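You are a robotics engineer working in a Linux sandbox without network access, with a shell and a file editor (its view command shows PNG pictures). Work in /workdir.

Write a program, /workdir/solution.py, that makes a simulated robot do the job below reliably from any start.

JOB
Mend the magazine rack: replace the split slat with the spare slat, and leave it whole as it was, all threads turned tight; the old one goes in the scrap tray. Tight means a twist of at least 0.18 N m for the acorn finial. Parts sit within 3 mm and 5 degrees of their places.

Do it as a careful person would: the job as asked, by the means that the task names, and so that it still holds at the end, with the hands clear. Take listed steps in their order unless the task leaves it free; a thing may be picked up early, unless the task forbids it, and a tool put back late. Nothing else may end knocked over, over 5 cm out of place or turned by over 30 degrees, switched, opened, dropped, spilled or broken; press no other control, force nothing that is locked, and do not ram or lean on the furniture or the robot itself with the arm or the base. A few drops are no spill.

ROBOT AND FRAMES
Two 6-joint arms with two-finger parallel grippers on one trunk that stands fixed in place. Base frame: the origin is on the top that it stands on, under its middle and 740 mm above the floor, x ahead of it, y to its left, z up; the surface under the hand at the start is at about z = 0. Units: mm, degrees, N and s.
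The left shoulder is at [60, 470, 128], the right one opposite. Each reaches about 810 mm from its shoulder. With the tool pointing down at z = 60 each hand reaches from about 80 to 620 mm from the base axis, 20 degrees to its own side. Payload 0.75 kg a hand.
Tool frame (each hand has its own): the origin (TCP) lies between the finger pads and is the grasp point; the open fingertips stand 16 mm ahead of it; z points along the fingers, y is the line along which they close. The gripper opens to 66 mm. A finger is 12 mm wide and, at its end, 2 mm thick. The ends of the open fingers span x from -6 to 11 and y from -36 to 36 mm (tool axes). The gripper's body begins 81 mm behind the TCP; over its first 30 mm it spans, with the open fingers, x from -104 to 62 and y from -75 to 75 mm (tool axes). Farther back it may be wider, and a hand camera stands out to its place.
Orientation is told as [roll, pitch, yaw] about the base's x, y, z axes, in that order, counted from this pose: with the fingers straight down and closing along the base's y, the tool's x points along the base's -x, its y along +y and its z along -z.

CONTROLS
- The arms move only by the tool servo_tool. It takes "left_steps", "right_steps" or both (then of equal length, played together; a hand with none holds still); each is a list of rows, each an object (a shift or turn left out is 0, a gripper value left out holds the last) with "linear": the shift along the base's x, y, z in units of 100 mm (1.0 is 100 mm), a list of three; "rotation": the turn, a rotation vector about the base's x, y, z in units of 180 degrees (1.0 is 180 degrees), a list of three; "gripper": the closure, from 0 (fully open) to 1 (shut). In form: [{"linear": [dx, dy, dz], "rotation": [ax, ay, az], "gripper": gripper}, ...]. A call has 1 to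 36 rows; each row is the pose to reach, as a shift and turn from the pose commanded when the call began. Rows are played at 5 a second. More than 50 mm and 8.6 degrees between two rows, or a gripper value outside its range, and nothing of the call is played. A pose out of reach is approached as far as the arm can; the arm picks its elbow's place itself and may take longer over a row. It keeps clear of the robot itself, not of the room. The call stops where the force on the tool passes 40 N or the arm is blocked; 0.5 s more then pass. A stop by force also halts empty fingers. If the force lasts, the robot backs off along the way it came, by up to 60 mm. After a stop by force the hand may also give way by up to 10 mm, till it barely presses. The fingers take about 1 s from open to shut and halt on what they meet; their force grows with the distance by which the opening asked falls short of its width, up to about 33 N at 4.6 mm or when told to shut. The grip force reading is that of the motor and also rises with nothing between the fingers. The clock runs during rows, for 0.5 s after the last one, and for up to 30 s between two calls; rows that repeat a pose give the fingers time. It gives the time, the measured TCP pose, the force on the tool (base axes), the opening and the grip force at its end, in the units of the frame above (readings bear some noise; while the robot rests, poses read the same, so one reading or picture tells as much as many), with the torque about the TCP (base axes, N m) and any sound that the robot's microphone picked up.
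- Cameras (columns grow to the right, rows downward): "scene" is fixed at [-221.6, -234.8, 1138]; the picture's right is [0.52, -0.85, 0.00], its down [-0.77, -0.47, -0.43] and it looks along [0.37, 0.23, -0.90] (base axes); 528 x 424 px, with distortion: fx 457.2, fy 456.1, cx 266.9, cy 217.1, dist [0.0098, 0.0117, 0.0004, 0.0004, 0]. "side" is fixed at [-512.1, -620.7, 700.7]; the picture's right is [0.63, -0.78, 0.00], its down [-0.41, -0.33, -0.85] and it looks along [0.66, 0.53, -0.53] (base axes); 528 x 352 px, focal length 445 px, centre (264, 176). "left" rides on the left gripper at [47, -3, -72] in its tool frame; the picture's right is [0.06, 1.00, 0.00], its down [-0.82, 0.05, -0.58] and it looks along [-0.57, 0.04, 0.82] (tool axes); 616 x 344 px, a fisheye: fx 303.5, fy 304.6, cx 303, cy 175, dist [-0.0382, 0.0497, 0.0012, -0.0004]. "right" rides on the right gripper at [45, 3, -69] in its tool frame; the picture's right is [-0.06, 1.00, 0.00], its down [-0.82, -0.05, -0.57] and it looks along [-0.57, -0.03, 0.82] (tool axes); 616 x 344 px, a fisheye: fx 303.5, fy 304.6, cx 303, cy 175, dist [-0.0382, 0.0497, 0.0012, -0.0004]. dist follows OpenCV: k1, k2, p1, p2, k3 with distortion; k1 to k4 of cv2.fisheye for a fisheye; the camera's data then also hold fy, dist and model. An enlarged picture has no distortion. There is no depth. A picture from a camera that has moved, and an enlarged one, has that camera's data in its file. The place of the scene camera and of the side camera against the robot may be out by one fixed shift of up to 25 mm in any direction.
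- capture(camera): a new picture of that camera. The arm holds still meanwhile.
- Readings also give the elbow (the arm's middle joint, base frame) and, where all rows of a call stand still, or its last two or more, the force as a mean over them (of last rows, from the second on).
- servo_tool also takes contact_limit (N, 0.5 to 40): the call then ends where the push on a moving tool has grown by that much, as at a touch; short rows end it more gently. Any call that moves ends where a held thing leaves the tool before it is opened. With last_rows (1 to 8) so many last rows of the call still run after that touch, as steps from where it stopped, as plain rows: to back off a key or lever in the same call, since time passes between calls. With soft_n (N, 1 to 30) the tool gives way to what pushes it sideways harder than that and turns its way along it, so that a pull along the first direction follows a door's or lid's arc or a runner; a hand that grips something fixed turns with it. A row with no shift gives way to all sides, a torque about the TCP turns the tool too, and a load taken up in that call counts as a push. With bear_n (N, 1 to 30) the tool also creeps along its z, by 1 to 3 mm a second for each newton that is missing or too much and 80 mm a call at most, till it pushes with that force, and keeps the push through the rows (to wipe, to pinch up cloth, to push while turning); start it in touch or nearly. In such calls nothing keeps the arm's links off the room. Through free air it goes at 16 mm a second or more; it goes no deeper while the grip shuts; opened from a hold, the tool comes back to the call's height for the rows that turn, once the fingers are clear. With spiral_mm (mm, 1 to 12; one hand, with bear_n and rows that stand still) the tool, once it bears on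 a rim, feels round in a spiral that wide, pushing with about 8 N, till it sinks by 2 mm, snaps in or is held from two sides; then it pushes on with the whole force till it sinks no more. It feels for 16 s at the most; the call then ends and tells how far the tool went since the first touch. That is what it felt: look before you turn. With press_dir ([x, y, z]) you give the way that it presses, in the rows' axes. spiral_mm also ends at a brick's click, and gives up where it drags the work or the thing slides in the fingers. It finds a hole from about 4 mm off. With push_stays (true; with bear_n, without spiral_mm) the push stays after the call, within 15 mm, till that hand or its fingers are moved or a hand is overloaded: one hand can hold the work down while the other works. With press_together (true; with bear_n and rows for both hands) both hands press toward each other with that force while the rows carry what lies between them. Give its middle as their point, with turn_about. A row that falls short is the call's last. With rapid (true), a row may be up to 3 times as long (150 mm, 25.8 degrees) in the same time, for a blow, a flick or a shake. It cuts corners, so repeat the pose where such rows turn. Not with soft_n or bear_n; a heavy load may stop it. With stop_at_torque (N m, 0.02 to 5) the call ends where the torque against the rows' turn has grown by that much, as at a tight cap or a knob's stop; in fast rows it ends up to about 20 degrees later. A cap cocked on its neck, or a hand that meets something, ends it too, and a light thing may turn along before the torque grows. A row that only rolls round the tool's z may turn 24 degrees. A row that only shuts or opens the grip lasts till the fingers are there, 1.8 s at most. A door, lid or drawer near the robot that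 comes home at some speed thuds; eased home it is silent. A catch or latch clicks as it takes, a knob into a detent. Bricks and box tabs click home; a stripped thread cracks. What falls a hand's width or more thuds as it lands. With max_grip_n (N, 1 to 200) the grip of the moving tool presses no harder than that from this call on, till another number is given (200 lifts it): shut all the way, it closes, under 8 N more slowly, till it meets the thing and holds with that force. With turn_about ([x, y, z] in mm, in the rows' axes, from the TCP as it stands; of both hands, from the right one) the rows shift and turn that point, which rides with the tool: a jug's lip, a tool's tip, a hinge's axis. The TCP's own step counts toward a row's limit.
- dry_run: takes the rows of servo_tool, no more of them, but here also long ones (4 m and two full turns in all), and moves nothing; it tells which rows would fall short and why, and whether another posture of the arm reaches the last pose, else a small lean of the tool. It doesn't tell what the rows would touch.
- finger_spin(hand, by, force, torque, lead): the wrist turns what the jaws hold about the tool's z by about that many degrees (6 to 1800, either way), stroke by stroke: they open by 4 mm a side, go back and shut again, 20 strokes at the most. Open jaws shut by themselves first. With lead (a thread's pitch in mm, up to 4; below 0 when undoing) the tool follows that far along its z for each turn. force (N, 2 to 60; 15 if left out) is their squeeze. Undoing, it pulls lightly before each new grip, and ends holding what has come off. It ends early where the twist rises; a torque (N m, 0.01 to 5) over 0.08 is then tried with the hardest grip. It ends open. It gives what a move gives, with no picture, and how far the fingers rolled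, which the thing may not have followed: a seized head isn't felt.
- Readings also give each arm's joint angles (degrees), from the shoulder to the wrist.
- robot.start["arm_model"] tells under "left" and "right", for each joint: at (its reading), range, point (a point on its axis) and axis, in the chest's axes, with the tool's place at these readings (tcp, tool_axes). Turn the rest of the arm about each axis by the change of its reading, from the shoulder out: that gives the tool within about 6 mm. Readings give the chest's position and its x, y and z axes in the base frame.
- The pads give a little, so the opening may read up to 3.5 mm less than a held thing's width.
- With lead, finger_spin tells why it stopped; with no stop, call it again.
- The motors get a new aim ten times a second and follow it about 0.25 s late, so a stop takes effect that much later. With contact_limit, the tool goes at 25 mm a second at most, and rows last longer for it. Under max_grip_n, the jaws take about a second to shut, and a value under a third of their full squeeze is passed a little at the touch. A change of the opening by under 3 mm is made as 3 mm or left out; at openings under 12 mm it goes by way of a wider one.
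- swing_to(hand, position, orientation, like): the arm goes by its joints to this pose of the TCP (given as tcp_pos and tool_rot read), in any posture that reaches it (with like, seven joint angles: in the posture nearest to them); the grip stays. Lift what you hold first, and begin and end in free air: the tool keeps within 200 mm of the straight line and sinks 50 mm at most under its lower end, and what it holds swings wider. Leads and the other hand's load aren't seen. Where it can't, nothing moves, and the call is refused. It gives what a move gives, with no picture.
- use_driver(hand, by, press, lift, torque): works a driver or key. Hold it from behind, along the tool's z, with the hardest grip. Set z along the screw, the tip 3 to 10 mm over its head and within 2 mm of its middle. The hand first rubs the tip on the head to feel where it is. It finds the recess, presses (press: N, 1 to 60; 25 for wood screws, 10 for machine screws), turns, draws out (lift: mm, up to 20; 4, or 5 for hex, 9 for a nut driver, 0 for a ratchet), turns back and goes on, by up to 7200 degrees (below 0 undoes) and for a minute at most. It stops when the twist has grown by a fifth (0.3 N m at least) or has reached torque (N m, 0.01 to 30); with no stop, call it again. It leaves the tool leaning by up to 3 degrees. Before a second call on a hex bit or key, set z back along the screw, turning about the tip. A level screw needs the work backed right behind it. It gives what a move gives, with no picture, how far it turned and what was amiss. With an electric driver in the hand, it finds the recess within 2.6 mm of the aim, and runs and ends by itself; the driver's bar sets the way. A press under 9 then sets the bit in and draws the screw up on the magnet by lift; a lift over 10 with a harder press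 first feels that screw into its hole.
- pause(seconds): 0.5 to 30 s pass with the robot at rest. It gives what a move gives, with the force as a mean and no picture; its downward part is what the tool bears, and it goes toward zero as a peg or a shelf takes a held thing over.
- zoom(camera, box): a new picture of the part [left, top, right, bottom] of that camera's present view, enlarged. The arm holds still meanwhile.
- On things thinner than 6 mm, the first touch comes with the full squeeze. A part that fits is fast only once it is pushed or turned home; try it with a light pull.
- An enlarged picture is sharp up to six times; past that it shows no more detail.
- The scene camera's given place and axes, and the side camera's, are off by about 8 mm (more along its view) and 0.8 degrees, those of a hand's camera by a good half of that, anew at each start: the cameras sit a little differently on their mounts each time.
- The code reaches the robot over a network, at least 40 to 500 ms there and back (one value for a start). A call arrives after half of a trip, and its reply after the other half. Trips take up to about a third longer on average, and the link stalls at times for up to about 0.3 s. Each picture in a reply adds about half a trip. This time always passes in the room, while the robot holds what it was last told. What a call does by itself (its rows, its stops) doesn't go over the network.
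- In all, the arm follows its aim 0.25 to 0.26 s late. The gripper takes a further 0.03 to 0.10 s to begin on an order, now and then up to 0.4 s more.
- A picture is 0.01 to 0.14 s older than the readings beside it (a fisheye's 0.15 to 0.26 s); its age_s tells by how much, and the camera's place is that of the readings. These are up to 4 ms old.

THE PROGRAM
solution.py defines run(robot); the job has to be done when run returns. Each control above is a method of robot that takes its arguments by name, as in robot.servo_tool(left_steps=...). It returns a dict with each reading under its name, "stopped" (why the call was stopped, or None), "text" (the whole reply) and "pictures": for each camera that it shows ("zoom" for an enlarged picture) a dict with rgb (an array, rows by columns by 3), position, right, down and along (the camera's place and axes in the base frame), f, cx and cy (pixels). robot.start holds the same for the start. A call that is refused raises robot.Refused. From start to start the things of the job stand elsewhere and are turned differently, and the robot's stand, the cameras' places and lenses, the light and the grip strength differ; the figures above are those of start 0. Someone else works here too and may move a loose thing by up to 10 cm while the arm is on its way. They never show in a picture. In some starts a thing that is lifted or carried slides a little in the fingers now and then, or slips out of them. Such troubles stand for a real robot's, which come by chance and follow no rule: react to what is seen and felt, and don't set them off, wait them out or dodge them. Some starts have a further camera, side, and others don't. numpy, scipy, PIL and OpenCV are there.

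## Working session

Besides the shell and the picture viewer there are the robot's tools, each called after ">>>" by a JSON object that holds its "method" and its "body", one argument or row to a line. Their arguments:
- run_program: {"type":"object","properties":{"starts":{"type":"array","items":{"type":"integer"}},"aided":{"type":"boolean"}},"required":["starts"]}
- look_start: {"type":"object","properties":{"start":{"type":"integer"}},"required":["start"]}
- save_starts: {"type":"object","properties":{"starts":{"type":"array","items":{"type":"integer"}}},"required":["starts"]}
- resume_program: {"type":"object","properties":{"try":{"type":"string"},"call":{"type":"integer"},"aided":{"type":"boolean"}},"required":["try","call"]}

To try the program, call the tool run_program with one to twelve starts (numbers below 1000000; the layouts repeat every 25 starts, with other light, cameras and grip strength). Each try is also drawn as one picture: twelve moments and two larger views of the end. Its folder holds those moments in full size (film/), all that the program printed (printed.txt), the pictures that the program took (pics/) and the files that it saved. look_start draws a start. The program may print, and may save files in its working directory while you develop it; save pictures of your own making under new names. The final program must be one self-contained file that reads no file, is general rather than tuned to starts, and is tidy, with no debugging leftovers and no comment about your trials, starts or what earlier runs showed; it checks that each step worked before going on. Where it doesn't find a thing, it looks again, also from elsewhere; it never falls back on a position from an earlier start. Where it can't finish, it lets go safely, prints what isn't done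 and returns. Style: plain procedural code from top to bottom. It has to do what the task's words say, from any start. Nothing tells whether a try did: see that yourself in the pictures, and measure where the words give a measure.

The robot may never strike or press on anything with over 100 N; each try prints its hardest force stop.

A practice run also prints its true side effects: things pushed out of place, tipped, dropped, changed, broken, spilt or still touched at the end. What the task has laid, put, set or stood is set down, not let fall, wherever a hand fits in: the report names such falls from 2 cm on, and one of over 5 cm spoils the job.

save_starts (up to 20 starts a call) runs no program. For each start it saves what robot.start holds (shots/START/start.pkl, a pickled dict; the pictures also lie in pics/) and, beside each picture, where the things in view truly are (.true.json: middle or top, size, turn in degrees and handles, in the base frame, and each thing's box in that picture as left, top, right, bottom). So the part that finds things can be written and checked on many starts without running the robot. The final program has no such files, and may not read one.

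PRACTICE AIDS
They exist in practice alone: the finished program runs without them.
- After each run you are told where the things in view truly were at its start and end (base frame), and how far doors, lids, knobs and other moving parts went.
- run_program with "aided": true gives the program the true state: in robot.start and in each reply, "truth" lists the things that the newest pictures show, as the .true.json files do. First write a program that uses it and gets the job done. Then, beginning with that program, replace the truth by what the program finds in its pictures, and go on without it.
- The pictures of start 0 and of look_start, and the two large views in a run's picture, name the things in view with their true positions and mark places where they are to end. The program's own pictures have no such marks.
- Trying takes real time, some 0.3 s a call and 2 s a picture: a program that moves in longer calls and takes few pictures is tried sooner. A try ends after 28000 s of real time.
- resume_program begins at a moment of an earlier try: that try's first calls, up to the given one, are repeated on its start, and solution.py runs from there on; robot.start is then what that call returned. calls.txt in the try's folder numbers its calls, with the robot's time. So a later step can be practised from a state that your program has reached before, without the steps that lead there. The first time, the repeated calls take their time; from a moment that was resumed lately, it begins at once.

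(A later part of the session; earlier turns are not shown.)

>>> {"method": "run_program", "body": {
  "starts": [1012,1013,1014,1015,1016,1017,1018,1019,1020,1021,1022,1023]
}}

```text
start 1012: the program ran to its end; ended at 1141 s after 629 calls; force stops 8, the hardest at 40 N; side effects: wr frame was pushed out of place; picture: runs/052_start1012/film.png
truly, at the start (base frame, mm): ash slat middle [78.0, -100.0, 56.0], turned -90.0 degrees; ash slat middle [78.0, -100.0, 81.0], turned -90.0 degrees; spare slat middle [78.0, -330.0, 12.0], turned -10.0 degrees; ash slat middle [78.0, -100.0, 131.0], turned -90.0 degrees; ash slat middle [78.0, -100.0, 156.0], turned -90.0 degrees; top rail middle [78.0, -100.0, 204.0], turned -90.0 degrees; acorn finial middle [78.0, 36.0, 231.0], turned -90.0 degrees; acorn finial middle [78.0, -236.0, 231.0], turned -90.0 degrees; split slat middle [78.0, -100.0, 106.0], turned -90.0 degrees; scrap top [130.0, 210.0, 4.0], turned -90.0 degrees; leaflet middle [414.0, -437.0, 133.0], turned -96.0 degrees; magazine rack middle [141.0, -100.0, 125.0], turned -90.0 degrees; carpenter pencil middle [539.0, 407.0, 4.0], turned -84.0 degrees
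truly, at the end (base frame, mm): ash slat middle [199.0, -29.0, 56.0], turned -89.0 degrees; ash slat middle [199.0, -29.0, 81.0], turned -89.0 degrees; spare slat middle [199.0, -28.0, 106.0], turned -89.0 degrees; ash slat middle [199.0, -29.0, 131.0], turned -89.0 degrees; ash slat middle [199.0, -29.0, 156.0], turned -89.0 degrees; ash slat middle [199.0, -29.0, 181.0], turned -89.0 degrees; top rail middle [514.0, 194.0, 8.0], turned -90.0 degrees; acorn finial middle [402.0, 264.0, 19.0], turned 156.0 degrees; acorn finial middle [215.0, -274.0, 19.0], turned 17.0 degrees; split slat middle [129.0, 222.0, 16.0], turned 180.0 degrees; scrap top [130.0, 210.0, 4.0], turned -90.0 degrees; leaflet middle [414.0, -437.0, 133.0], turned -96.0 degrees; scrap tray middle [130.0, 210.0, 18.0], turned -90.0 degrees; magazine rack middle [262.0, -27.0, 125.0], turned -89.0 degrees; carpenter pencil middle [539.0, 407.0, 4.0], turned -84.0 degrees
Trying to fit the number 5 slat: the number 5 slat lies askew in the fingers
Trying to fit the top rail: the left arm could not move on: stopped in row 21 (left hand): the force on the tool passed its limit at 40 N (the readings are from after the stop); the commanded pose is now the measured one
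Trying to fit the top rail: the left arm could not move on: stopped in row 16 (left hand): the force on the tool passed its limit at 40 N (the readings are from after the stop); the commanded pose is now the measured one
Trying to fit the top rail: the left arm could not move on: stopped in row 16 (left hand): the force on the tool passed its limit at 40 N (the readings are from after the stop); the commanded pose is now the measured one
Trying to fit the top rail: the left arm could not move on: stopped in row 16 (left hand): the force on the tool passed its limit at 40 N (the readings are from after the stop); the commanded pose is now the measured one
Trying to fit the top rail: the left arm could not move on: stopped in row 16 (left hand): the force on the tool passed its limit at 40 N (the readings are from after the stop); the commanded pose is now the measured one
Trying to fit the top rail: the left arm could not move on: stopped in row 16 (left hand): the force on the tool passed its limit at 40 N (the readings are from after the stop); the commanded pose is now the measured one
Trying to fit the top rail: the left arm could not move on: stopped in row 17 (left hand): the force on the tool passed its limit at 40 N (the readings are from after the stop); the commanded pose is now the measured one
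Trying to fit the top rail: the left arm could not move on: stopped in row 17 (left hand): the force on the tool passed its limit at 40 N (the readings are from after the stop); the commanded pose is now the measured one
Not done: fit the top rail; fit the left finial; fit the right finial; slide the rack back

start 1013: the program ran to its end; ended at 1423 s after 797 calls; force stops 0; side effects: none; picture: runs/052_start1013/film.png
truly, at the start (base frame, mm): ash slat middle [128.0, -100.0, 56.0], turned -90.0 degrees; ash slat middle [128.0, -100.0, 81.0], turned -90.0 degrees; spare slat middle [126.0, -319.0, 12.0], turned 175.0 degrees; ash slat middle [128.0, -100.0, 131.0], turned -90.0 degrees; ash slat middle [128.0, -100.0, 156.0], turned -90.0 degrees; ash slat middle [128.0, -100.0, 181.0], turned -90.0 degrees; top rail middle [128.0, -100.0, 204.0], turned -90.0 degrees; acorn finial middle [128.0, 36.0, 231.0], turned -90.0 degrees; acorn finial middle [128.0, -236.0, 231.0], turned -90.0 degrees; split slat middle [128.0, -100.0, 106.0], turned -90.0 degrees; scrap top [180.0, 210.0, 4.0], turned -90.0 degrees; magazine rack middle [191.0, -100.0, 125.0], turned -90.0 degrees; leaflet middle [523.0, -506.0, 133.0], turned -93.0 degrees
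truly, at the end (base frame, mm): ash slat middle [127.0, -100.0, 56.0], turned -90.0 degrees; ash slat middle [127.0, -100.0, 81.0], turned -90.0 degrees; spare slat middle [127.0, -99.0, 106.0], turned 90.0 degrees; ash slat middle [127.0, -100.0, 131.0], turned -90.0 degrees; ash slat middle [127.0, -100.0, 156.0], turned -90.0 degrees; ash slat middle [127.0, -100.0, 181.0], turned -90.0 degrees; top rail middle [127.0, -100.0, 204.0], turned -90.0 degrees; acorn finial middle [127.0, 36.0, 231.0], turned 148.0 degrees; acorn finial middle [127.0, -236.0, 231.0], turned -22.0 degrees; split slat middle [182.0, 215.0, 16.0], turned -180.0 degrees; scrap top [180.0, 210.0, 4.0], turned -90.0 degrees; magazine rack middle [190.0, -100.0, 125.0], turned -90.0 degrees; scrap tray middle [180.0, 210.0, 18.0], turned -90.0 degrees; leaflet middle [523.0, -506.0, 133.0], turned -93.0 degrees
The rack is mended.

start 1014: the program ran to its end; ended at 1290 s after 774 calls; force stops 0; side effects: none; picture: runs/052_start1014/film.png
truly, at the start (base frame, mm): ash slat middle [78.0, -50.0, 56.0], turned -90.0 degrees; ash slat middle [78.0, -50.0, 81.0], turned -90.0 degrees; spare slat middle [110.0, -304.0, 12.0], turned 13.0 degrees; ash slat middle [78.0, -50.0, 131.0], turned -90.0 degrees; ash slat middle [78.0, -50.0, 156.0], turned -90.0 degrees; ash slat middle [78.0, -50.0, 181.0], turned -90.0 degrees; top rail middle [78.0, -50.0, 204.0], turned -90.0 degrees; acorn finial middle [78.0, 86.0, 231.0], turned -90.0 degrees; acorn finial middle [78.0, -186.0, 231.0], turned -90.0 degrees; split slat middle [78.0, -50.0, 106.0], turned -90.0 degrees; scrap top [130.0, 260.0, 4.0], turned -90.0 degrees; leaflet middle [450.0, -406.0,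 133.0], turned -100.0 degrees; magazine rack middle [141.0, -50.0, 125.0], turned -90.0 degrees; carpenter pencil middle [539.0, 457.0, 4.0], turned -84.0 degrees; scrap tray middle [130.0, 260.0, 18.0], turned -90.0 degrees
truly, at the end (base frame, mm): ash slat middle [78.0, -53.0, 56.0], turned -90.0 degrees; ash slat middle [78.0, -53.0, 81.0], turned -90.0 degrees; spare slat middle [78.0, -52.0, 106.0], turned -90.0 degrees; ash slat middle [79.0, -53.0, 131.0], turned -90.0 degrees; ash slat middle [79.0, -53.0, 156.0], turned -90.0 degrees; ash slat middle [79.0, -53.0, 181.0], turned -90.0 degrees; top rail middle [79.0, -53.0, 204.0], turned -90.0 degrees; acorn finial middle [78.0, 83.0, 231.0], turned 156.0 degrees; acorn finial middle [79.0, -189.0, 231.0], turned -43.0 degrees; split slat middle [128.0, 260.0, 16.0], turned 179.0 degrees; scrap top [130.0, 260.0, 4.0], turned -90.0 degrees; leaflet middle [450.0, -406.0, 133.0], turned -100.0 degrees; scrap tray middle [130.0, 260.0, 18.0], turned -90.0 degrees; magazine rack middle [141.0, -52.0, 125.0], turned -90.0 degrees
The rack is mended.

start 1015: the program ran to its end; ended at 1304 s after 798 calls; force stops 0; side effects: none; picture: runs/052_start1015/film.png
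truly, at the start (base frame, mm): ash slat middle [128.0, -100.0, 56.0], turned -90.0 degrees; ash slat middle [128.0, -100.0, 81.0], turned -90.0 degrees; spare slat middle [176.0, -330.0, 12.0], turned 179.0 degrees; ash slat middle [128.0, -100.0, 131.0], turned -90.0 degrees; ash slat middle [128.0, -100.0, 156.0], turned -90.0 degrees; ash slat middle [128.0, -100.0, 181.0], turned -90.0 degrees; top rail middle [128.0, -100.0, 204.0], turned -90.0 degrees; acorn finial middle [128.0, 36.0, 231.0], turned -90.0 degrees; acorn finial middle [128.0, -236.0, 231.0], turned -90.0 degrees; split slat middle [128.0, -100.0, 106.0], turned -90.0 degrees; scrap top [180.0, 210.0, 4.0], turned -90.0 degrees; magazine rack middle [191.0, -100.0, 125.0], turned -90.0 degrees; leaflet middle [474.0, -434.0, 133.0], turned -87.0 degrees
truly, at the end (base frame, mm): ash slat middle [127.0, -102.0, 56.0], turned -90.0 degrees; ash slat middle [127.0, -102.0, 81.0], turned -90.0 degrees; spare slat middle [128.0, -102.0, 106.0], turned 90.0 degrees; ash slat middle [128.0, -103.0, 131.0], turned -90.0 degrees; ash slat middle [128.0, -103.0, 156.0], turned -90.0 degrees; ash slat middle [128.0, -103.0, 181.0], turned -90.0 degrees; top rail middle [128.0, -103.0, 204.0], turned -90.0 degrees; acorn finial middle [126.0, 34.0, 231.0], turned 144.0 degrees; acorn finial middle [129.0, -238.0, 231.0], turned -9.0 degrees; split slat middle [177.0, 217.0, 16.0], turned 180.0 degrees; scrap top [180.0, 210.0, 4.0], turned -90.0 degrees; leaflet middle [474.0, -434.0, 133.0], turned -87.0 degrees; magazine rack middle [191.0, -102.0, 125.0], turned -90.0 degrees; scrap tray middle [180.0, 210.0, 18.0], turned -90.0 degrees
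The rack is mended.

start 1016: the program ran to its end; ended at 1414 s after 855 calls; force stops 0; side effects: none; picture: runs/052_start1016/film.png
truly, at the start (base frame, mm): ash slat middle [78.0, -50.0, 56.0], turned -90.0 degrees; ash slat middle [78.0, -50.0, 81.0], turned -90.0 degrees; spare slat middle [52.0, -336.0, 12.0], turned 11.0 degrees; ash slat middle [78.0, -50.0, 131.0], turned -90.0 degrees; ash slat middle [78.0, -50.0, 156.0], turned -90.0 degrees; ash slat middle [78.0, -50.0, 181.0], turned -90.0 degrees; top rail middle [78.0, -50.0, 204.0], turned -90.0 degrees; acorn finial middle [78.0, 86.0, 231.0], turned -90.0 degrees; acorn finial middle [78.0, -186.0, 231.0], turned -90.0 degrees; split slat middle [78.0, -50.0, 106.0], turned -90.0 degrees; scrap top [130.0, 260.0, 4.0], turned -90.0 degrees; leaflet middle [348.0, -441.0, 133.0], turned -92.0 degrees; carpenter pencil middle [539.0, 457.0, 4.0], turned -84.0 degrees; magazine rack middle [141.0, -50.0, 125.0], turned -90.0 degrees; scrap tray middle [130.0, 260.0, 18.0], turned -90.0 degrees
truly, at the end (base frame, mm): ash slat middle [78.0, -53.0, 56.0], turned -90.0 degrees; ash slat middle [78.0, -54.0, 81.0], turned -90.0 degrees; spare slat middle [78.0, -53.0, 106.0], turned -90.0 degrees; ash slat middle [78.0, -54.0, 131.0], turned -90.0 degrees; ash slat middle [78.0, -54.0, 156.0], turned -90.0 degrees; ash slat middle [78.0, -54.0, 181.0], turned -90.0 degrees; top rail middle [78.0, -54.0, 204.0], turned -90.0 degrees; acorn finial middle [77.0, 83.0, 231.0], turned 143.0 degrees; acorn finial middle [79.0, -189.0, 231.0], turned -13.0 degrees; split slat middle [127.0, 260.0, 16.0], turned 179.0 degrees; scrap top [130.0, 260.0, 4.0], turned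 -90.0 degrees; leaflet middle [348.0, -441.0, 133.0], turned -92.0 degrees; scrap tray middle [130.0, 260.0, 18.0], turned -90.0 degrees; magazine rack middle [141.0, -53.0, 125.0], turned -90.0 degrees; carpenter pencil middle [539.0, 457.0, 4.0], turned -84.0 degrees
The rack is mended.

start 1017: the program ran to its end; ended at 1334 s after 817 calls; force stops 0; side effects: none; picture: runs/052_start1017/film.png
truly, at the start (base frame, mm): ash slat middle [78.0, -50.0, 56.0], turned -90.0 degrees; ash slat middle [78.0, -50.0, 81.0], turned -90.0 degrees; spare slat middle [54.0, -287.0, 12.0], turned 20.0 degrees; ash slat middle [78.0, -50.0, 131.0], turned -90.0 degrees; ash slat middle [78.0, -50.0, 156.0], turned -90.0 degrees; ash slat middle [78.0, -50.0, 181.0], turned -90.0 degrees; top rail middle [78.0, -50.0, 204.0], turned -90.0 degrees; acorn finial middle [78.0, 86.0, 231.0], turned -90.0 degrees; acorn finial middle [78.0, -186.0, 231.0], turned -90.0 degrees; split slat middle [78.0, -50.0, 106.0], turned -90.0 degrees; scrap top [130.0, 260.0, 4.0], turned -90.0 degrees; leaflet middle [445.0, -301.0, 133.0], turned -80.0 degrees; magazine rack middle [141.0, -50.0, 125.0], turned -90.0 degrees; carpenter pencil middle [539.0, 457.0, 4.0], turned -84.0 degrees; scrap tray middle [130.0, 260.0, 18.0], turned -90.0 degrees
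truly, at the end (base frame, mm): ash slat middle [79.0, -48.0, 56.0], turned -90.0 degrees; ash slat middle [79.0, -48.0, 81.0], turned -90.0 degrees; spare slat middle [79.0, -48.0, 106.0], turned -90.0 degrees; ash slat middle [79.0, -49.0, 131.0], turned -90.0 degrees; ash slat middle [79.0, -49.0, 156.0], turned -90.0 degrees; ash slat middle [79.0, -49.0, 181.0], turned -90.0 degrees; top rail middle [79.0, -49.0, 204.0], turned -91.0 degrees; acorn finial middle [80.0, 88.0, 231.0], turned 171.0 degrees; acorn finial middle [78.0, -184.0, 231.0], turned 25.0 degrees; split slat middle [126.0, 272.0, 16.0], turned 180.0 degrees; scrap top [130.0, 260.0, 4.0], turned -90.0 degrees; leaflet middle [462.0, -299.0, 133.0], turned -84.0 degrees; scrap tray middle [130.0, 260.0, 18.0], turned -90.0 degrees; magazine rack middle [142.0, -49.0, 125.0], turned -90.0 degrees; carpenter pencil middle [539.0, 457.0, 4.0], turned -84.0 degrees
The rack is mended.

start 1018: the program ran to its end; ended at 1231 s after 769 calls; force stops 0; side effects: none; picture: runs/052_start1018/film.png
truly, at the start (base frame, mm): ash slat middle [78.0, -50.0, 56.0], turned -90.0 degrees; ash slat middle [78.0, -50.0, 81.0], turned -90.0 degrees; spare slat middle [69.0, -279.0, 12.0], turned -16.0 degrees; ash slat middle [78.0, -50.0, 131.0], turned -90.0 degrees; ash slat middle [78.0, -50.0, 156.0], turned -90.0 degrees; ash slat middle [78.0, -50.0, 181.0], turned -90.0 degrees; top rail middle [78.0, -50.0, 204.0], turned -90.0 degrees; acorn finial middle [78.0, 86.0, 231.0], turned -90.0 degrees; acorn finial middle [78.0, -186.0, 231.0], turned -90.0 degrees; split slat middle [78.0, -50.0, 106.0], turned -90.0 degrees; scrap top [130.0, 260.0, 4.0], turned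 -90.0 degrees; leaflet middle [475.0, -406.0, 133.0], turned -89.0 degrees; magazine rack middle [141.0, -50.0, 125.0], turned -90.0 degrees; carpenter pencil middle [539.0, 457.0, 4.0], turned -84.0 degrees; scrap tray middle [130.0, 260.0, 18.0], turned -90.0 degrees
truly, at the end (base frame, mm): ash slat middle [78.0, -50.0, 56.0], turned -90.0 degrees; ash slat middle [78.0, -50.0, 81.0], turned -90.0 degrees; spare slat middle [79.0, -50.0, 106.0], turned -90.0 degrees; ash slat middle [79.0, -51.0, 131.0], turned -90.0 degrees; ash slat middle [79.0, -51.0, 156.0], turned -90.0 degrees; ash slat middle [79.0, -51.0, 181.0], turned -90.0 degrees; top rail middle [79.0, -51.0, 204.0], turned -90.0 degrees; acorn finial middle [79.0, 86.0, 231.0], turned 150.0 degrees; acorn finial middle [78.0, -186.0, 231.0], turned -34.0 degrees; split slat middle [127.0, 260.0, 16.0], turned 180.0 degrees; scrap top [130.0, 260.0, 4.0], turned -90.0 degrees; leaflet middle [475.0, -406.0, 133.0], turned -89.0 degrees; scrap tray middle [130.0, 260.0, 18.0], turned -90.0 degrees; magazine rack middle [141.0, -50.0, 125.0], turned -90.0 degrees; carpenter pencil middle [539.0, 457.0, 4.0], turned -84.0 degrees
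The rack is mended.

start 1019: the program ran to its end; ended at 1404 s after 796 calls; force stops 0; side effects: none; picture: runs/052_start1019/film.png
truly, at the start (base frame, mm): ash slat middle [128.0, -50.0, 56.0], turned -90.0 degrees; ash slat middle [128.0, -50.0, 81.0], turned -90.0 degrees; spare slat middle [125.0, -290.0, 12.0], turned -21.0 degrees; ash slat middle [128.0, -50.0, 131.0], turned -90.0 degrees; ash slat middle [128.0, -50.0, 156.0], turned -90.0 degrees; ash slat middle [128.0, -50.0, 181.0], turned -90.0 degrees; top rail middle [128.0, -50.0, 204.0], turned -90.0 degrees; acorn finial middle [128.0, 86.0, 231.0], turned -90.0 degrees; acorn finial middle [128.0, -186.0, 231.0], turned -90.0 degrees; split slat middle [128.0, -50.0, 106.0], turned -90.0 degrees; scrap top [180.0, 260.0, 4.0], turned -90.0 degrees; leaflet middle [507.0, -424.0, 133.0], turned -92.0 degrees; magazine rack middle [191.0, -50.0, 125.0], turned -90.0 degrees; scrap tray middle [180.0, 260.0, 18.0], turned -90.0 degrees
truly, at the end (base frame, mm): ash slat middle [127.0, -48.0, 56.0], turned -90.0 degrees; ash slat middle [127.0, -48.0, 81.0], turned -90.0 degrees; spare slat middle [127.0, -47.0, 106.0], turned -90.0 degrees; ash slat middle [127.0, -48.0, 131.0], turned -90.0 degrees; ash slat middle [128.0, -48.0, 156.0], turned -90.0 degrees; ash slat middle [128.0, -48.0, 181.0], turned -90.0 degrees; top rail middle [128.0, -48.0, 204.0], turned -90.0 degrees; acorn finial middle [128.0, 88.0, 231.0], turned 140.0 degrees; acorn finial middle [127.0, -184.0, 231.0], turned 35.0 degrees; split slat middle [180.0, 259.0, 16.0], turned 179.0 degrees; scrap top [180.0, 260.0, 4.0], turned -90.0 degrees; leaflet middle [507.0, -424.0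, 133.0], turned -92.0 degrees; scrap tray middle [180.0, 260.0, 18.0], turned -90.0 degrees; magazine rack middle [190.0, -48.0, 125.0], turned -90.0 degrees
The rack is mended.

start 1020: the program ran to its end; ended at 1560 s after 763 calls; force stops 0; side effects: none; picture: runs/052_start1020/film.png
truly, at the start (base frame, mm): ash slat middle [128.0, -100.0, 56.0], turned -90.0 degrees; ash slat middle [128.0, -100.0, 81.0], turned -90.0 degrees; spare slat middle [119.0, -317.0, 12.0], turned -180.0 degrees; ash slat middle [128.0, -100.0, 131.0], turned -90.0 degrees; ash slat middle [128.0, -100.0, 156.0], turned -90.0 degrees; ash slat middle [128.0, -100.0, 181.0], turned -90.0 degrees; top rail middle [128.0, -100.0, 204.0], turned -90.0 degrees; acorn finial middle [128.0, 36.0, 231.0], turned -90.0 degrees; acorn finial middle [128.0, -236.0, 231.0], turned -90.0 degrees; split slat middle [128.0, -100.0, 106.0], turned -90.0 degrees; scrap top [180.0, 210.0, 4.0], turned -90.0 degrees; magazine rack middle [191.0, -100.0, 125.0], turned -90.0 degrees; leaflet middle [486.0, -439.0, 133.0], turned -95.0 degrees; scrap tray middle [180.0, 210.0, 18.0], turned -90.0 degrees; carpenter pencil middle [589.0, 407.0, 4.0], turned -84.0 degrees
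truly, at the end (base frame, mm): ash slat middle [126.0, -98.0, 56.0], turned -90.0 degrees; ash slat middle [127.0, -98.0, 81.0], turned -90.0 degrees; spare slat middle [127.0, -98.0, 106.0], turned 90.0 degrees; ash slat middle [127.0, -98.0, 131.0], turned -90.0 degrees; ash slat middle [127.0, -98.0, 156.0], turned -90.0 degrees; ash slat middle [127.0, -98.0, 181.0], turned -90.0 degrees; top rail middle [127.0, -99.0, 204.0], turned -90.0 degrees; acorn finial middle [127.0, 38.0, 231.0], turned 126.0 degrees; acorn finial middle [126.0, -234.0, 231.0], turned 58.0 degrees; split slat middle [179.0, 220.0, 16.0], turned 179.0 degrees; scrap top [180.0, 210.0, 4.0], turned -90.0 degrees; leaflet middle [486.0, -439.0, 133.0], turned -95.0 degrees; magazine rack middle [189.0, -99.0, 125.0], turned -90.0 degrees; scrap tray middle [180.0, 210.0, 18.0], turned -90.0 degrees
The rack is mended.

start 1021: the program ran to its end; ended at 1446 s after 865 calls; force stops 0; side effects: none; picture: runs/052_start1021/film.png
truly, at the start (base frame, mm): ash slat middle [78.0, -50.0, 56.0], turned -90.0 degrees; ash slat middle [78.0, -50.0, 81.0], turned -90.0 degrees; spare slat middle [106.0, -330.0, 12.0], turned -11.0 degrees; ash slat middle [78.0, -50.0, 131.0], turned -90.0 degrees; ash slat middle [78.0, -50.0, 156.0], turned -90.0 degrees; ash slat middle [78.0, -50.0, 181.0], turned -90.0 degrees; top rail middle [78.0, -50.0, 204.0], turned -90.0 degrees; acorn finial middle [78.0, 86.0, 231.0], turned -90.0 degrees; acorn finial middle [78.0, -186.0, 231.0], turned -90.0 degrees; split slat middle [78.0, -50.0, 106.0], turned -90.0 degrees; scrap top [130.0, 260.0, 4.0], turned -90.0 degrees; leaflet middle [384.0, -330.0, 133.0],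 turned -79.0 degrees; magazine rack middle [141.0, -50.0, 125.0], turned -90.0 degrees; carpenter pencil middle [539.0, 457.0, 4.0], turned -84.0 degrees; scrap tray middle [130.0, 260.0, 18.0], turned -90.0 degrees
truly, at the end (base frame, mm): ash slat middle [78.0, -51.0, 56.0], turned -90.0 degrees; ash slat middle [78.0, -51.0, 81.0], turned -90.0 degrees; spare slat middle [78.0, -50.0, 106.0], turned -90.0 degrees; ash slat middle [78.0, -51.0, 131.0], turned -90.0 degrees; ash slat middle [78.0, -51.0, 156.0], turned -90.0 degrees; ash slat middle [78.0, -51.0, 181.0], turned -90.0 degrees; top rail middle [78.0, -51.0, 204.0], turned -90.0 degrees; acorn finial middle [77.0, 85.0, 231.0], turned 164.0 degrees; acorn finial middle [78.0, -187.0, 231.0], turned -39.0 degrees; split slat middle [128.0, 265.0, 16.0], turned 180.0 degrees; scrap top [130.0, 260.0, 4.0], turned -90.0 degrees; leaflet middle [384.0, -332.0, 133.0], turned -79.0 degrees; scrap tray middle [130.0, 260.0, 18.0], turned -90.0 degrees; magazine rack middle [141.0, -50.0, 125.0], turned -90.0 degrees; carpenter pencil middle [539.0, 457.0, 4.0], turned -84.0 degrees
The rack is mended.

start 1022: the program ran to its end; ended at 1391 s after 741 calls; force stops 0; side effects: none; picture: runs/052_start1022/film.png
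truly, at the start (base frame, mm): ash slat middle [128.0, -100.0, 56.0], turned -90.0 degrees; ash slat middle [128.0, -100.0, 81.0], turned -90.0 degrees; spare slat middle [153.0, -323.0, 12.0], turned -175.0 degrees; ash slat middle [128.0, -100.0, 131.0], turned -90.0 degrees; ash slat middle [128.0, -100.0, 156.0], turned -90.0 degrees; ash slat middle [128.0, -100.0, 181.0], turned -90.0 degrees; top rail middle [128.0, -100.0, 204.0], turned -90.0 degrees; acorn finial middle [128.0, 36.0, 231.0], turned -90.0 degrees; acorn finial middle [128.0, -236.0, 231.0], turned -90.0 degrees; split slat middle [128.0, -100.0, 106.0], turned -90.0 degrees; scrap top [180.0, 210.0, 4.0], turned -90.0 degrees; magazine rack middle [191.0, -100.0, 125.0], turned -90.0 degrees; leaflet middle [520.0, -496.0, 133.0], turned -86.0 degrees
truly, at the end (base frame, mm): ash slat middle [127.0, -101.0, 56.0], turned -90.0 degrees; ash slat middle [127.0, -101.0, 81.0], turned -90.0 degrees; spare slat middle [127.0, -100.0, 106.0], turned 90.0 degrees; ash slat middle [127.0, -101.0, 131.0], turned -90.0 degrees; ash slat middle [127.0, -101.0, 156.0], turned -90.0 degrees; ash slat middle [127.0, -101.0, 181.0], turned -90.0 degrees; top rail middle [127.0, -101.0, 204.0], turned -90.0 degrees; acorn finial middle [127.0, 35.0, 231.0], turned 142.0 degrees; acorn finial middle [126.0, -237.0, 231.0], turned 8.0 degrees; split slat middle [181.0, 208.0, 16.0], turned 180.0 degrees; scrap top [180.0, 210.0, 4.0], turned -90.0 degrees; scrap tray middle [180.0, 210.0, 18.0], turned -90.0 degrees; leaflet middle [520.0, -496.0, 133.0], turned -86.0 degrees; magazine rack middle [190.0, -101.0, 125.0], turned -90.0 degrees
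The rack is mended.

start 1023: the program ran to its end; ended at 1565 s after 788 calls; force stops 0; side effects: none; picture: runs/052_start1023/film.png
truly, at the start (base frame, mm): ash slat middle [128.0, -100.0, 56.0], turned -90.0 degrees; ash slat middle [128.0, -100.0, 81.0], turned -90.0 degrees; spare slat middle [101.0, -308.0, 12.0], turned 14.0 degrees; ash slat middle [128.0, -100.0, 131.0], turned -90.0 degrees; ash slat middle [128.0, -100.0, 156.0], turned -90.0 degrees; ash slat middle [128.0, -100.0, 181.0], turned -90.0 degrees; top rail middle [128.0, -100.0, 204.0], turned -90.0 degrees; acorn finial middle [128.0, 36.0, 231.0], turned -90.0 degrees; acorn finial middle [128.0, -236.0, 231.0], turned -90.0 degrees; split slat middle [128.0, -100.0, 106.0], turned -90.0 degrees; scrap top [180.0, 210.0, 4.0], turned -90.0 degrees; leaflet middle [470.0, -448.0, 133.0], turned -91.0 degrees; magazine rack middle [191.0, -100.0, 125.0], turned -90.0 degrees
truly, at the end (base frame, mm): ash slat middle [127.0, -102.0, 56.0], turned -90.0 degrees; ash slat middle [127.0, -102.0, 81.0], turned -90.0 degrees; spare slat middle [128.0, -102.0, 106.0], turned -90.0 degrees; ash slat middle [128.0, -102.0, 131.0], turned -90.0 degrees; ash slat middle [128.0, -102.0, 156.0], turned -90.0 degrees; ash slat middle [128.0, -102.0, 181.0], turned -90.0 degrees; top rail middle [128.0, -102.0, 204.0], turned -90.0 degrees; acorn finial middle [127.0, 34.0, 231.0], turned 161.0 degrees; acorn finial middle [128.0, -238.0, 231.0], turned 58.0 degrees; split slat middle [181.0, 214.0, 16.0], turned -180.0 degrees; scrap top [180.0, 210.0, 4.0], turned -90.0 degrees; leaflet middle [470.0, -448.0, 133.0], turned -91.0 degrees; magazine rack middle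 [191.0, -102.0, 125.0], turned -90.0 degrees; scrap tray middle [180.0, 210.0, 18.0], turned -90.0 degrees
The rack is mended.
```

View /workdir/runs/052_start1012/film.png

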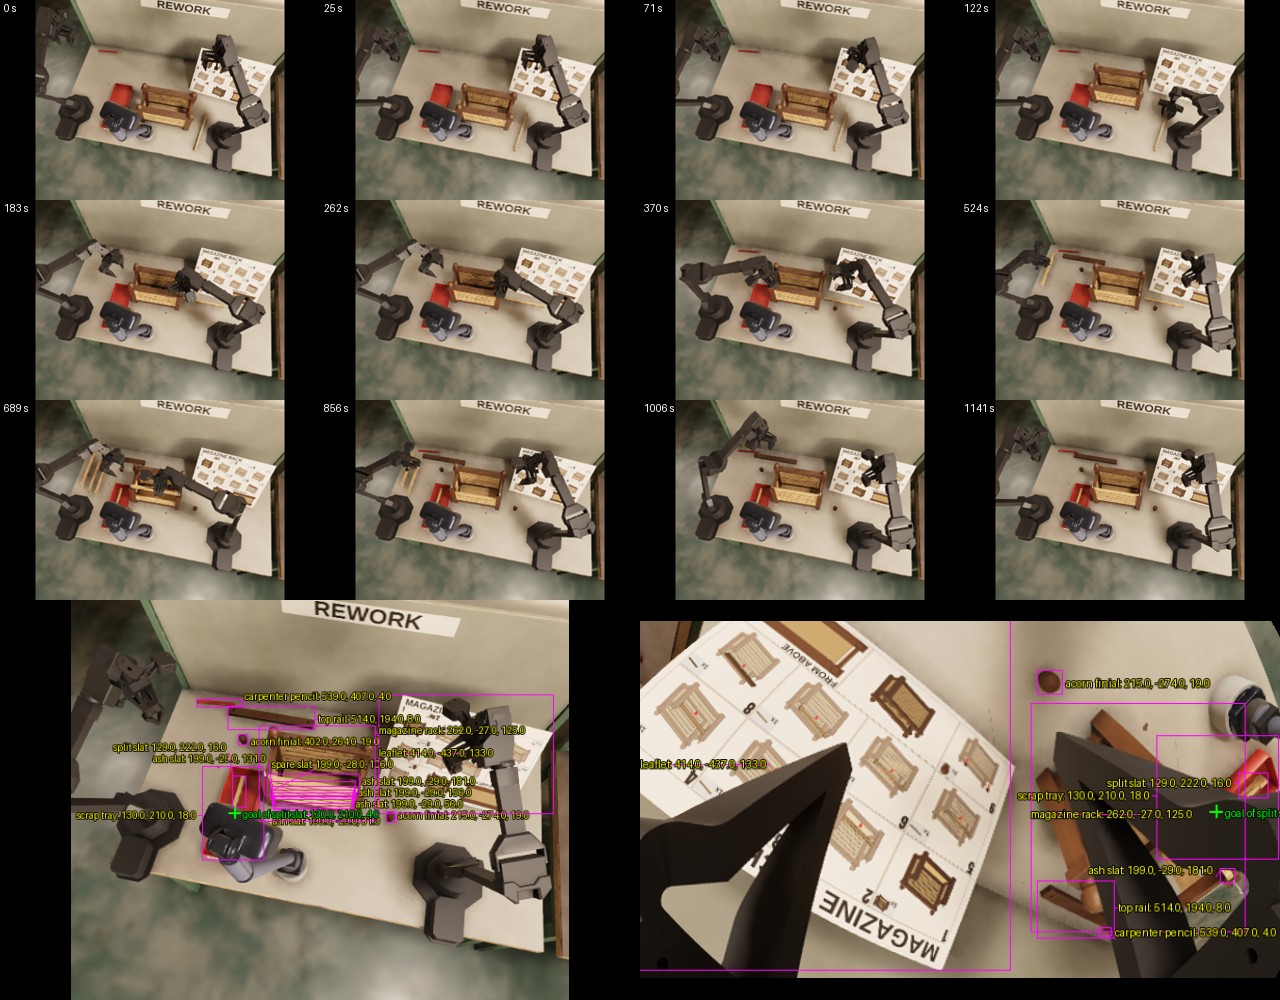

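```bash
cd /workdir; ls runs/052_start1012 | head; grep -n "" runs/052_start1012/calls.txt | sed -n 535,575p | cut -c1-200
```

```text
calls.txt
film
film.png
pics
printed.txt
solution.py
535:535 952.8 s servo_tool
536:536 954.0 s servo_tool
537:537 954.2 s capture
538:538 954.7 s zoom
539:539 955.4 s capture
540:540 955.8 s zoom
541:541 957.4 s servo_tool
542:542 958.5 s servo_tool
543:543 958.7 s capture
544:544 959.2 s zoom
545:545 959.9 s capture
546:546 960.3 s zoom
547:547 967.3 s servo_tool
548:548 967.5 s capture
549:549 968.0 s zoom
550:550 968.7 s capture
551:551 969.1 s zoom
552:552 971.1 s servo_tool
553:553 971.3 s capture
554:554 971.8 s capture
555:555 973.0 s servo_tool
556:556 974.5 s servo_tool
557:557 976.4 s servo_tool
558:558 976.5 s capture
559:559 978.3 s servo_tool
560:560 984.2 s servo_tool
561:561 984.4 s capture
562:562 986.5 s servo_tool
563:563 986.7 s capture
564:564 988.0 s servo_tool
565:565 989.9 s servo_tool
566:566 994.7 s servo_tool
567:567 995.9 s servo_tool
568:568 1000.9 s servo_tool
569:569 1001.0 s capture
570:570 1003.2 s servo_tool
571:571 1006.3 s servo_tool
572:572 1006.5 s capture
573:573 1008.0 s servo_tool
574:574 1015.9 s servo_tool
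575:575 1016.0 s capture
```

```bash
cd /workdir && cat t41.py; cat t29.py | head -50; cat mv.py; python3 mv.py runs/0{29,35,37,41,44,45}_* 2>&1 | tail -30
```

```text
# offline: mover stress test with the spare laid ready first
from t39 import *
import copy
rng=np.random.default_rng(int(sys.argv[1]))
fs={}
for f in sorted(glob.glob('/workdir/runs/044_*/step02.pkl')+glob.glob('/workdir/runs/03[57]_*/step02.pkl')+glob.glob('/workdir/runs/029_*/step02.pkl')):
    fs[int(f.split('start')[1].split('/')[0])%25]=f
def mover(w,name):
    p0=located(w,name)
    for _ in range(100):
        a=rng.uniform(0,360); p=pose(turn(Z*a)@X*rng.uniform(45,100))@p0@spin(Z*rng.uniform(-20,20))
        pts=edge_points([BULK[form(name)]],10)
        if room(obstacles(w,name),p[None],pts)[0]>5 and carry(p,pts)[:,0].min()>-80 and carry(p,pts)[:,1].max()<570:
            stand(w,name,p,1,1); return p
n=0
for k in sorted(fs)[int(sys.argv[1])%2::2]:
    f=fs[k]; w0=load(f); w=copy.deepcopy(w0); ready(w); parked(w,False)
    for it in range(4):
        w1=copy.deepcopy(w); p=mover(w1,'spare slat'); r=chain(w1,'spare slat'); n+=1
        if 'TIGHT' in r or 'OK' not in r or r.count('->')>1: print(k,'late',p[:2,3].round(),round(heading(p)),r,flush=True)
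    for it in range(2):
        w1=copy.deepcopy(w0); p=mover(w1,'spare slat'); n+=1
        if p is None: continue
        r=chain(w1,'spare slat')
        if 'TIGHT' in r or 'OK' not in r or r.count('->')>1: print(k,'early',p[:2,3].round(),round(heading(p)),r,flush=True)
print('done',n)
# offline: parking sequence for saved worlds (state after slide)
import pickle,numpy as np,sys,os,glob,cv2,time
sys.path.insert(0,'/workdir'); os.chdir('/tmp')
import devrun; G=devrun.G; globals().update(G)
def top(w,extra=()):
    im=np.full((360,620,3),235,np.uint8)
    P=lambda p: np.stack([(600-p[...,1])/2,(620-p[...,0])/2],-1).astype(np.int32)
    for part in FIXTURES: cv2.fillConvexPoly(im,cv2.convexHull(P(part['ends'].reshape(-1,3))),(120,120,120))
    for n in w['shapes']:
        c={'slat':(60,170,220),'rail':(30,60,120),'finial':(30,60,120),'tray':(60,60,220),'rack':(90,120,150),'leaflet':(255,255,255)}[kind(n).split()[-1]]
        cv2.fillConvexPoly(im,cv2.convexHull(P(carry(located(w,n),BULK[kind(n)]['ends'].reshape(-1,3)))),c)
    for T in extra:
        for part in HAND_BODY: cv2.polylines(im,[cv2.convexHull(P(carry(T,part['ends'].reshape(-1,3))))],True,(0,160,0))
    return im
def load(f):
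    w=pickle.load(open(f,'rb')); w.setdefault("rack's way",[]); w.setdefault('gripped',{}); w.setdefault('barred',[]); w.setdefault('makeshift grips',[]); return w
def parked(w,verbose=True):
    out=[]
    for name in w['above']:
        hand='right' if name=='right finial' else 'left'
        a=angles_at(w,hand,located(w,'rack')@raised(w['seats'][name],60)@(tool_pose(Z*25,0) if kind(name)=='finial' else grip_on(name,hand)))
        w['angles'][hand]=a
        define(w,name,inverse(grip_on(name,hand)),np.ones(6),hand); w['shapes'][name]=SHAPES[kind(name)]
        t=time.time(); p=parking_place(w,hand,name)
        stand(w,name,p,1,1); out.append('%s(%d,%d,%d)'%(name[-4:],*p[:2,3],heading(p)))
    es=[choose_grip(w,n,HANDS if kind(n) in BARS else [n.split()[0]],obstacles(w,n))[0] for n in w['above']]
    if verbose: print(' '.join(out),np.round(es),'%.1fs'%(time.time()-t))
if __name__=='__main__':
    ims=[]
    for f in sorted(glob.glob('/workdir/runs/029_*/step02.pkl')):
        w=load(f); parked(w); ims.append(top(w))
    cv2.imwrite('/workdir/v/m.png',np.vstack([np.hstack(ims[i:i+3]) for i in range(0,12,3)]))
import json,sys,glob,numpy as np
for run in sorted(sum([glob.glob('runs/%s_start*'%r) for r in sys.argv[1:]],[])):
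    try: L=[json.loads(l) for l in open(run+'/truth.jsonl')]
    except Exception: continue
    last={}
    for c,n,t in L:
        now={}
        for x in t:
            if x[1][2]<24 and x[0]!='scrap': now.setdefault(x[0],[]).append(x)
        for name,xs in now.items():
            for x in xs:
                known=last.setdefault(name,[])
                d=[np.linalg.norm(np.subtract(x[1],k[1][1])[:2]) for k in known]
                if not d or min(d)>12:
                    known.append((c,x))
    print(run,{k:[(c,[int(v) for v in x[1]],int(x[2]))+((x[3],) if x[3] and x[3]>5 else ()) for c,x in v] for k,v in last.items() if len(v)>{'ash slat':3,'acorn finial':2}.get(k,1)})
```

```bash
cd /workdir && python3 mv.py 029 035 037 041 044 045 2>&1 | grep -v "{}" | cut -c1-330 | head -40; cat t39.py | head -50
```

```text
runs/029_start10 {'spare slat': [(1, [116, -340, 12], -4), (318, [145, -325, 12], 0)]}
runs/029_start16 {'spare slat': [(1, [52, -336, 12], 11), (330, [203, -362, 12], 90)], 'top rail': [(232, [467, 221, 22], -91), (600, [487, 168, 8], -90)]}
runs/029_start20 {'spare slat': [(1, [119, -317, 12], -180), (319, [187, -272, 12], 179)]}
runs/029_start21 {'spare slat': [(1, [106, -330, 12], -11), (331, [148, -193, 12], -91)], 'acorn finial': [(152, [207, -278, 19], 115), (228, [378, 319, 19], -110), (685, [167, -203, 19], 115)]}
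runs/029_start25 {'top rail': [(229, [468, 224, 21], -90), (494, [502, 268, 8], -90)]}
runs/029_start26 {'spare slat': [(1, [122, -318, 12], -22), (323, [149, -165, 12], -90)]}
runs/029_start28 {'spare slat': [(1, [122, -317, 12], -175), (318, [188, -263, 12], 0)]}
runs/029_start29 {'spare slat': [(1, [75, -330, 12], -169), (320, [253, -361, 12], 89)]}
runs/035_start45 {'spare slat': [(1, [119, -317, 12], -180), (311, [272, -363, 12], 89)]}
runs/035_start51 {'spare slat': [(1, [122, -318, 12], -22), (317, [218, -356, 12], 90)]}
runs/035_start52 {'ash slat': [(272, [363, 484, 12], 0), (291, [322, 414, 12], 0), (309, [330, 374, 12], 0), (559, [383, 483, 12], 0)]}
runs/035_start53 {'spare slat': [(1, [122, -317, 12], -175), (327, [201, -316, 12], 180)]}
runs/035_start54 {'spare slat': [(1, [75, -330, 12], -169), (325, [277, -364, 12], 89)]}
runs/035_start56 {'spare slat': [(1, [82, -309, 12], -167), (367, [218, -351, 12], -90)]}
runs/035_start59 {'spare slat': [(1, [323, -295, 12], -86), (57, [346, -356, 12], -90)]}
runs/035_start60 {'spare slat': [(1, [116, -340, 12], -4), (319, [201, -358, 12], 89)]}
runs/037_start61 {'spare slat': [(1, [104, -324, 12], 180), (314, [287, -361, 12], 90)], 'ash slat': [(240, [370, 487, 12], 0), (256, [330, 417, 12], 0), (275, [330, 367, 12], 0), (603, [296, 416, 12], 0)]}
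runs/037_start65 {'spare slat': [(1, [176, -330, 12], 179), (325, [199, -335, 12], 173)]}
runs/037_start68 {'spare slat': [(1, [69, -279, 12], -16), (323, [281, -356, 13], -91)]}
runs/037_start69 {'spare slat': [(1, [125, -290, 12], -21), (321, [319, -357, 12], -91)]}
runs/037_start70 {'spare slat': [(1, [119, -317, 12], -180), (322, [272, -359, 12], 90)]}
runs/037_start71 {'spare slat': [(1, [106, -330, 12], -11), (322, [132, -324, 12], -1)]}
runs/037_start72 {'top rail': [(225, [484, 272, 18], -90), (480, [517, 324, 8], -90)]}
runs/041_start61 {'spare slat': [(1, [104, -324, 12], 180), (317, [287, -361, 12], 90)]}
runs/041_start62 {'spare slat': [(1, [78, -330, 12], -10), (326, [166, -250, 12], -61)]}
runs/041_start63 {'spare slat': [(1, [126, -319, 12], 175), (324, [350, -361, 12], 89)]}
runs/041_start66 {'spare slat': [(1, [52, -336, 12], 11), (352, [111, -252, 22], -45), (420, [136, -289, 22], -44)]}
runs/041_start76 {'spare slat': [(1, [122, -318, 12], -22), (349, [184, -331, 12], 0)], 'top rail': [(251, [495, 267, 19], -90), (571, [470, 311, 8], -90), (572, [462, 323, 8], -90)]}
runs/041_start79 {'spare slat': [(1, [75, -330, 12], -169), (329, [178, -329, 13], 179)]}
runs/041_start85 {'spare slat': [(1, [116, -340, 12], -4), (352, [200, -336, 12], -61)]}
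runs/044_start25 {'spare slat': [(1, [106, -298, 12], -3), (343, [240, -333, 12], -76)]}
runs/044_start51 {'spare slat': [(1, [122, -318, 12], -22), (315, [239, -372, 12], -60)]}
runs/044_start53 {'spare slat': [(1, [122, -317, 12], -175), (343, [229, -355, 12], -90)], 'acorn finial': [(152, [310, -286, 19], 6), (230, [409, 263, 19], 143), (586, [428, 319, 19], 142)]}
runs/044_start54 {'spare slat': [(1, [75, -330, 12], -169), (329, [266, -364, 12], 90)]}
runs/044_start56 {'spare slat': [(1, [82, -309, 12], -167), (328, [217, -353, 12], -90)]}
runs/044_start60 {'spare slat': [(1, [116, -340, 12], -4), (316, [204, -315, 12], -61)]}
runs/044_start62 {'spare slat': [(1, [78, -330, 12], -10), (319, [182, -312, 12], -46)]}
runs/044_start66 {'spare slat': [(1, [52, -336, 12], 11), (335, [110, -131, 12], -75)]}
runs/044_start68 {'spare slat': [(1, [69, -279, 12], -16), (349, [272, -357, 12], -91)]}
runs/044_start69 {'spare slat': [(1, [125, -290, 12], -21), (319, [320, -358, 12], -91)]}
# offline: lay the spare ready first (state after slide), then park the rest, then retake
from t34 import *
def ready(w):
    out=[]
    for k in range(3):
        room_left,hand,frame,grip=choose_grip(w,'spare slat',HANDS,obstacles(w,'spare slat'))
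        old=located(w,'spare slat')
        a=angles_at(w,hand,frame@raised(grip,40))
        if a is not None: w['angles'][hand]=a
        define(w,'spare slat',inverse(grip),np.ones(6),hand)
        out.append('%s %.0f a%.0f l%.0f'%(hand[0],room_left,grip[1,3],np.linalg.norm(turn_of(grip@inverse(grip_on('spare slat',hand))))))
        if well_held(w,hand,'spare slat'): stand(w,'spare slat',old,1,1); break
        w['makeshift grips'].append(('spare slat',grip)); p=parking_place(w,hand,'spare slat'); stand(w,'spare slat',p,1,1); out.append('-> (%d,%d,%d)'%(*p[:2,3],heading(p)))
    return ' '.join(out)
if __name__=='__main__':
    seen=set(); ims=[]
    for f in sorted(glob.glob('/workdir/runs/044_*/step02.pkl')+glob.glob('/workdir/runs/03[57]_*/step02.pkl')+glob.glob('/workdir/runs/029_*/step02.pkl'),reverse=True):
        s=int(f.split('start')[1].split('/')[0])
        if s%25 in seen: continue
        seen.add(s%25)
        w=load(f); r=ready(w)
        if '->' not in r: continue
        print(s,s%25,r,end=' | '); parked(w,False); ims.append(top(w))
        print('finial',located(w,'right finial')[:2,3].round(),round(choose_grip(w,'right finial',['right'],obstacles(w,'right finial'))[0]),chain(w,'spare slat'))
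    ims+= [ims[0]*0]*(-len(ims)%4)
    cv2.imwrite('/workdir/v/m.png',cv2.resize(np.vstack([np.hstack(ims[i:i+4]) for i in range(0,len(ims),4)]),None,fx=.6,fy=.6,interpolation=cv2.INTER_AREA))
```

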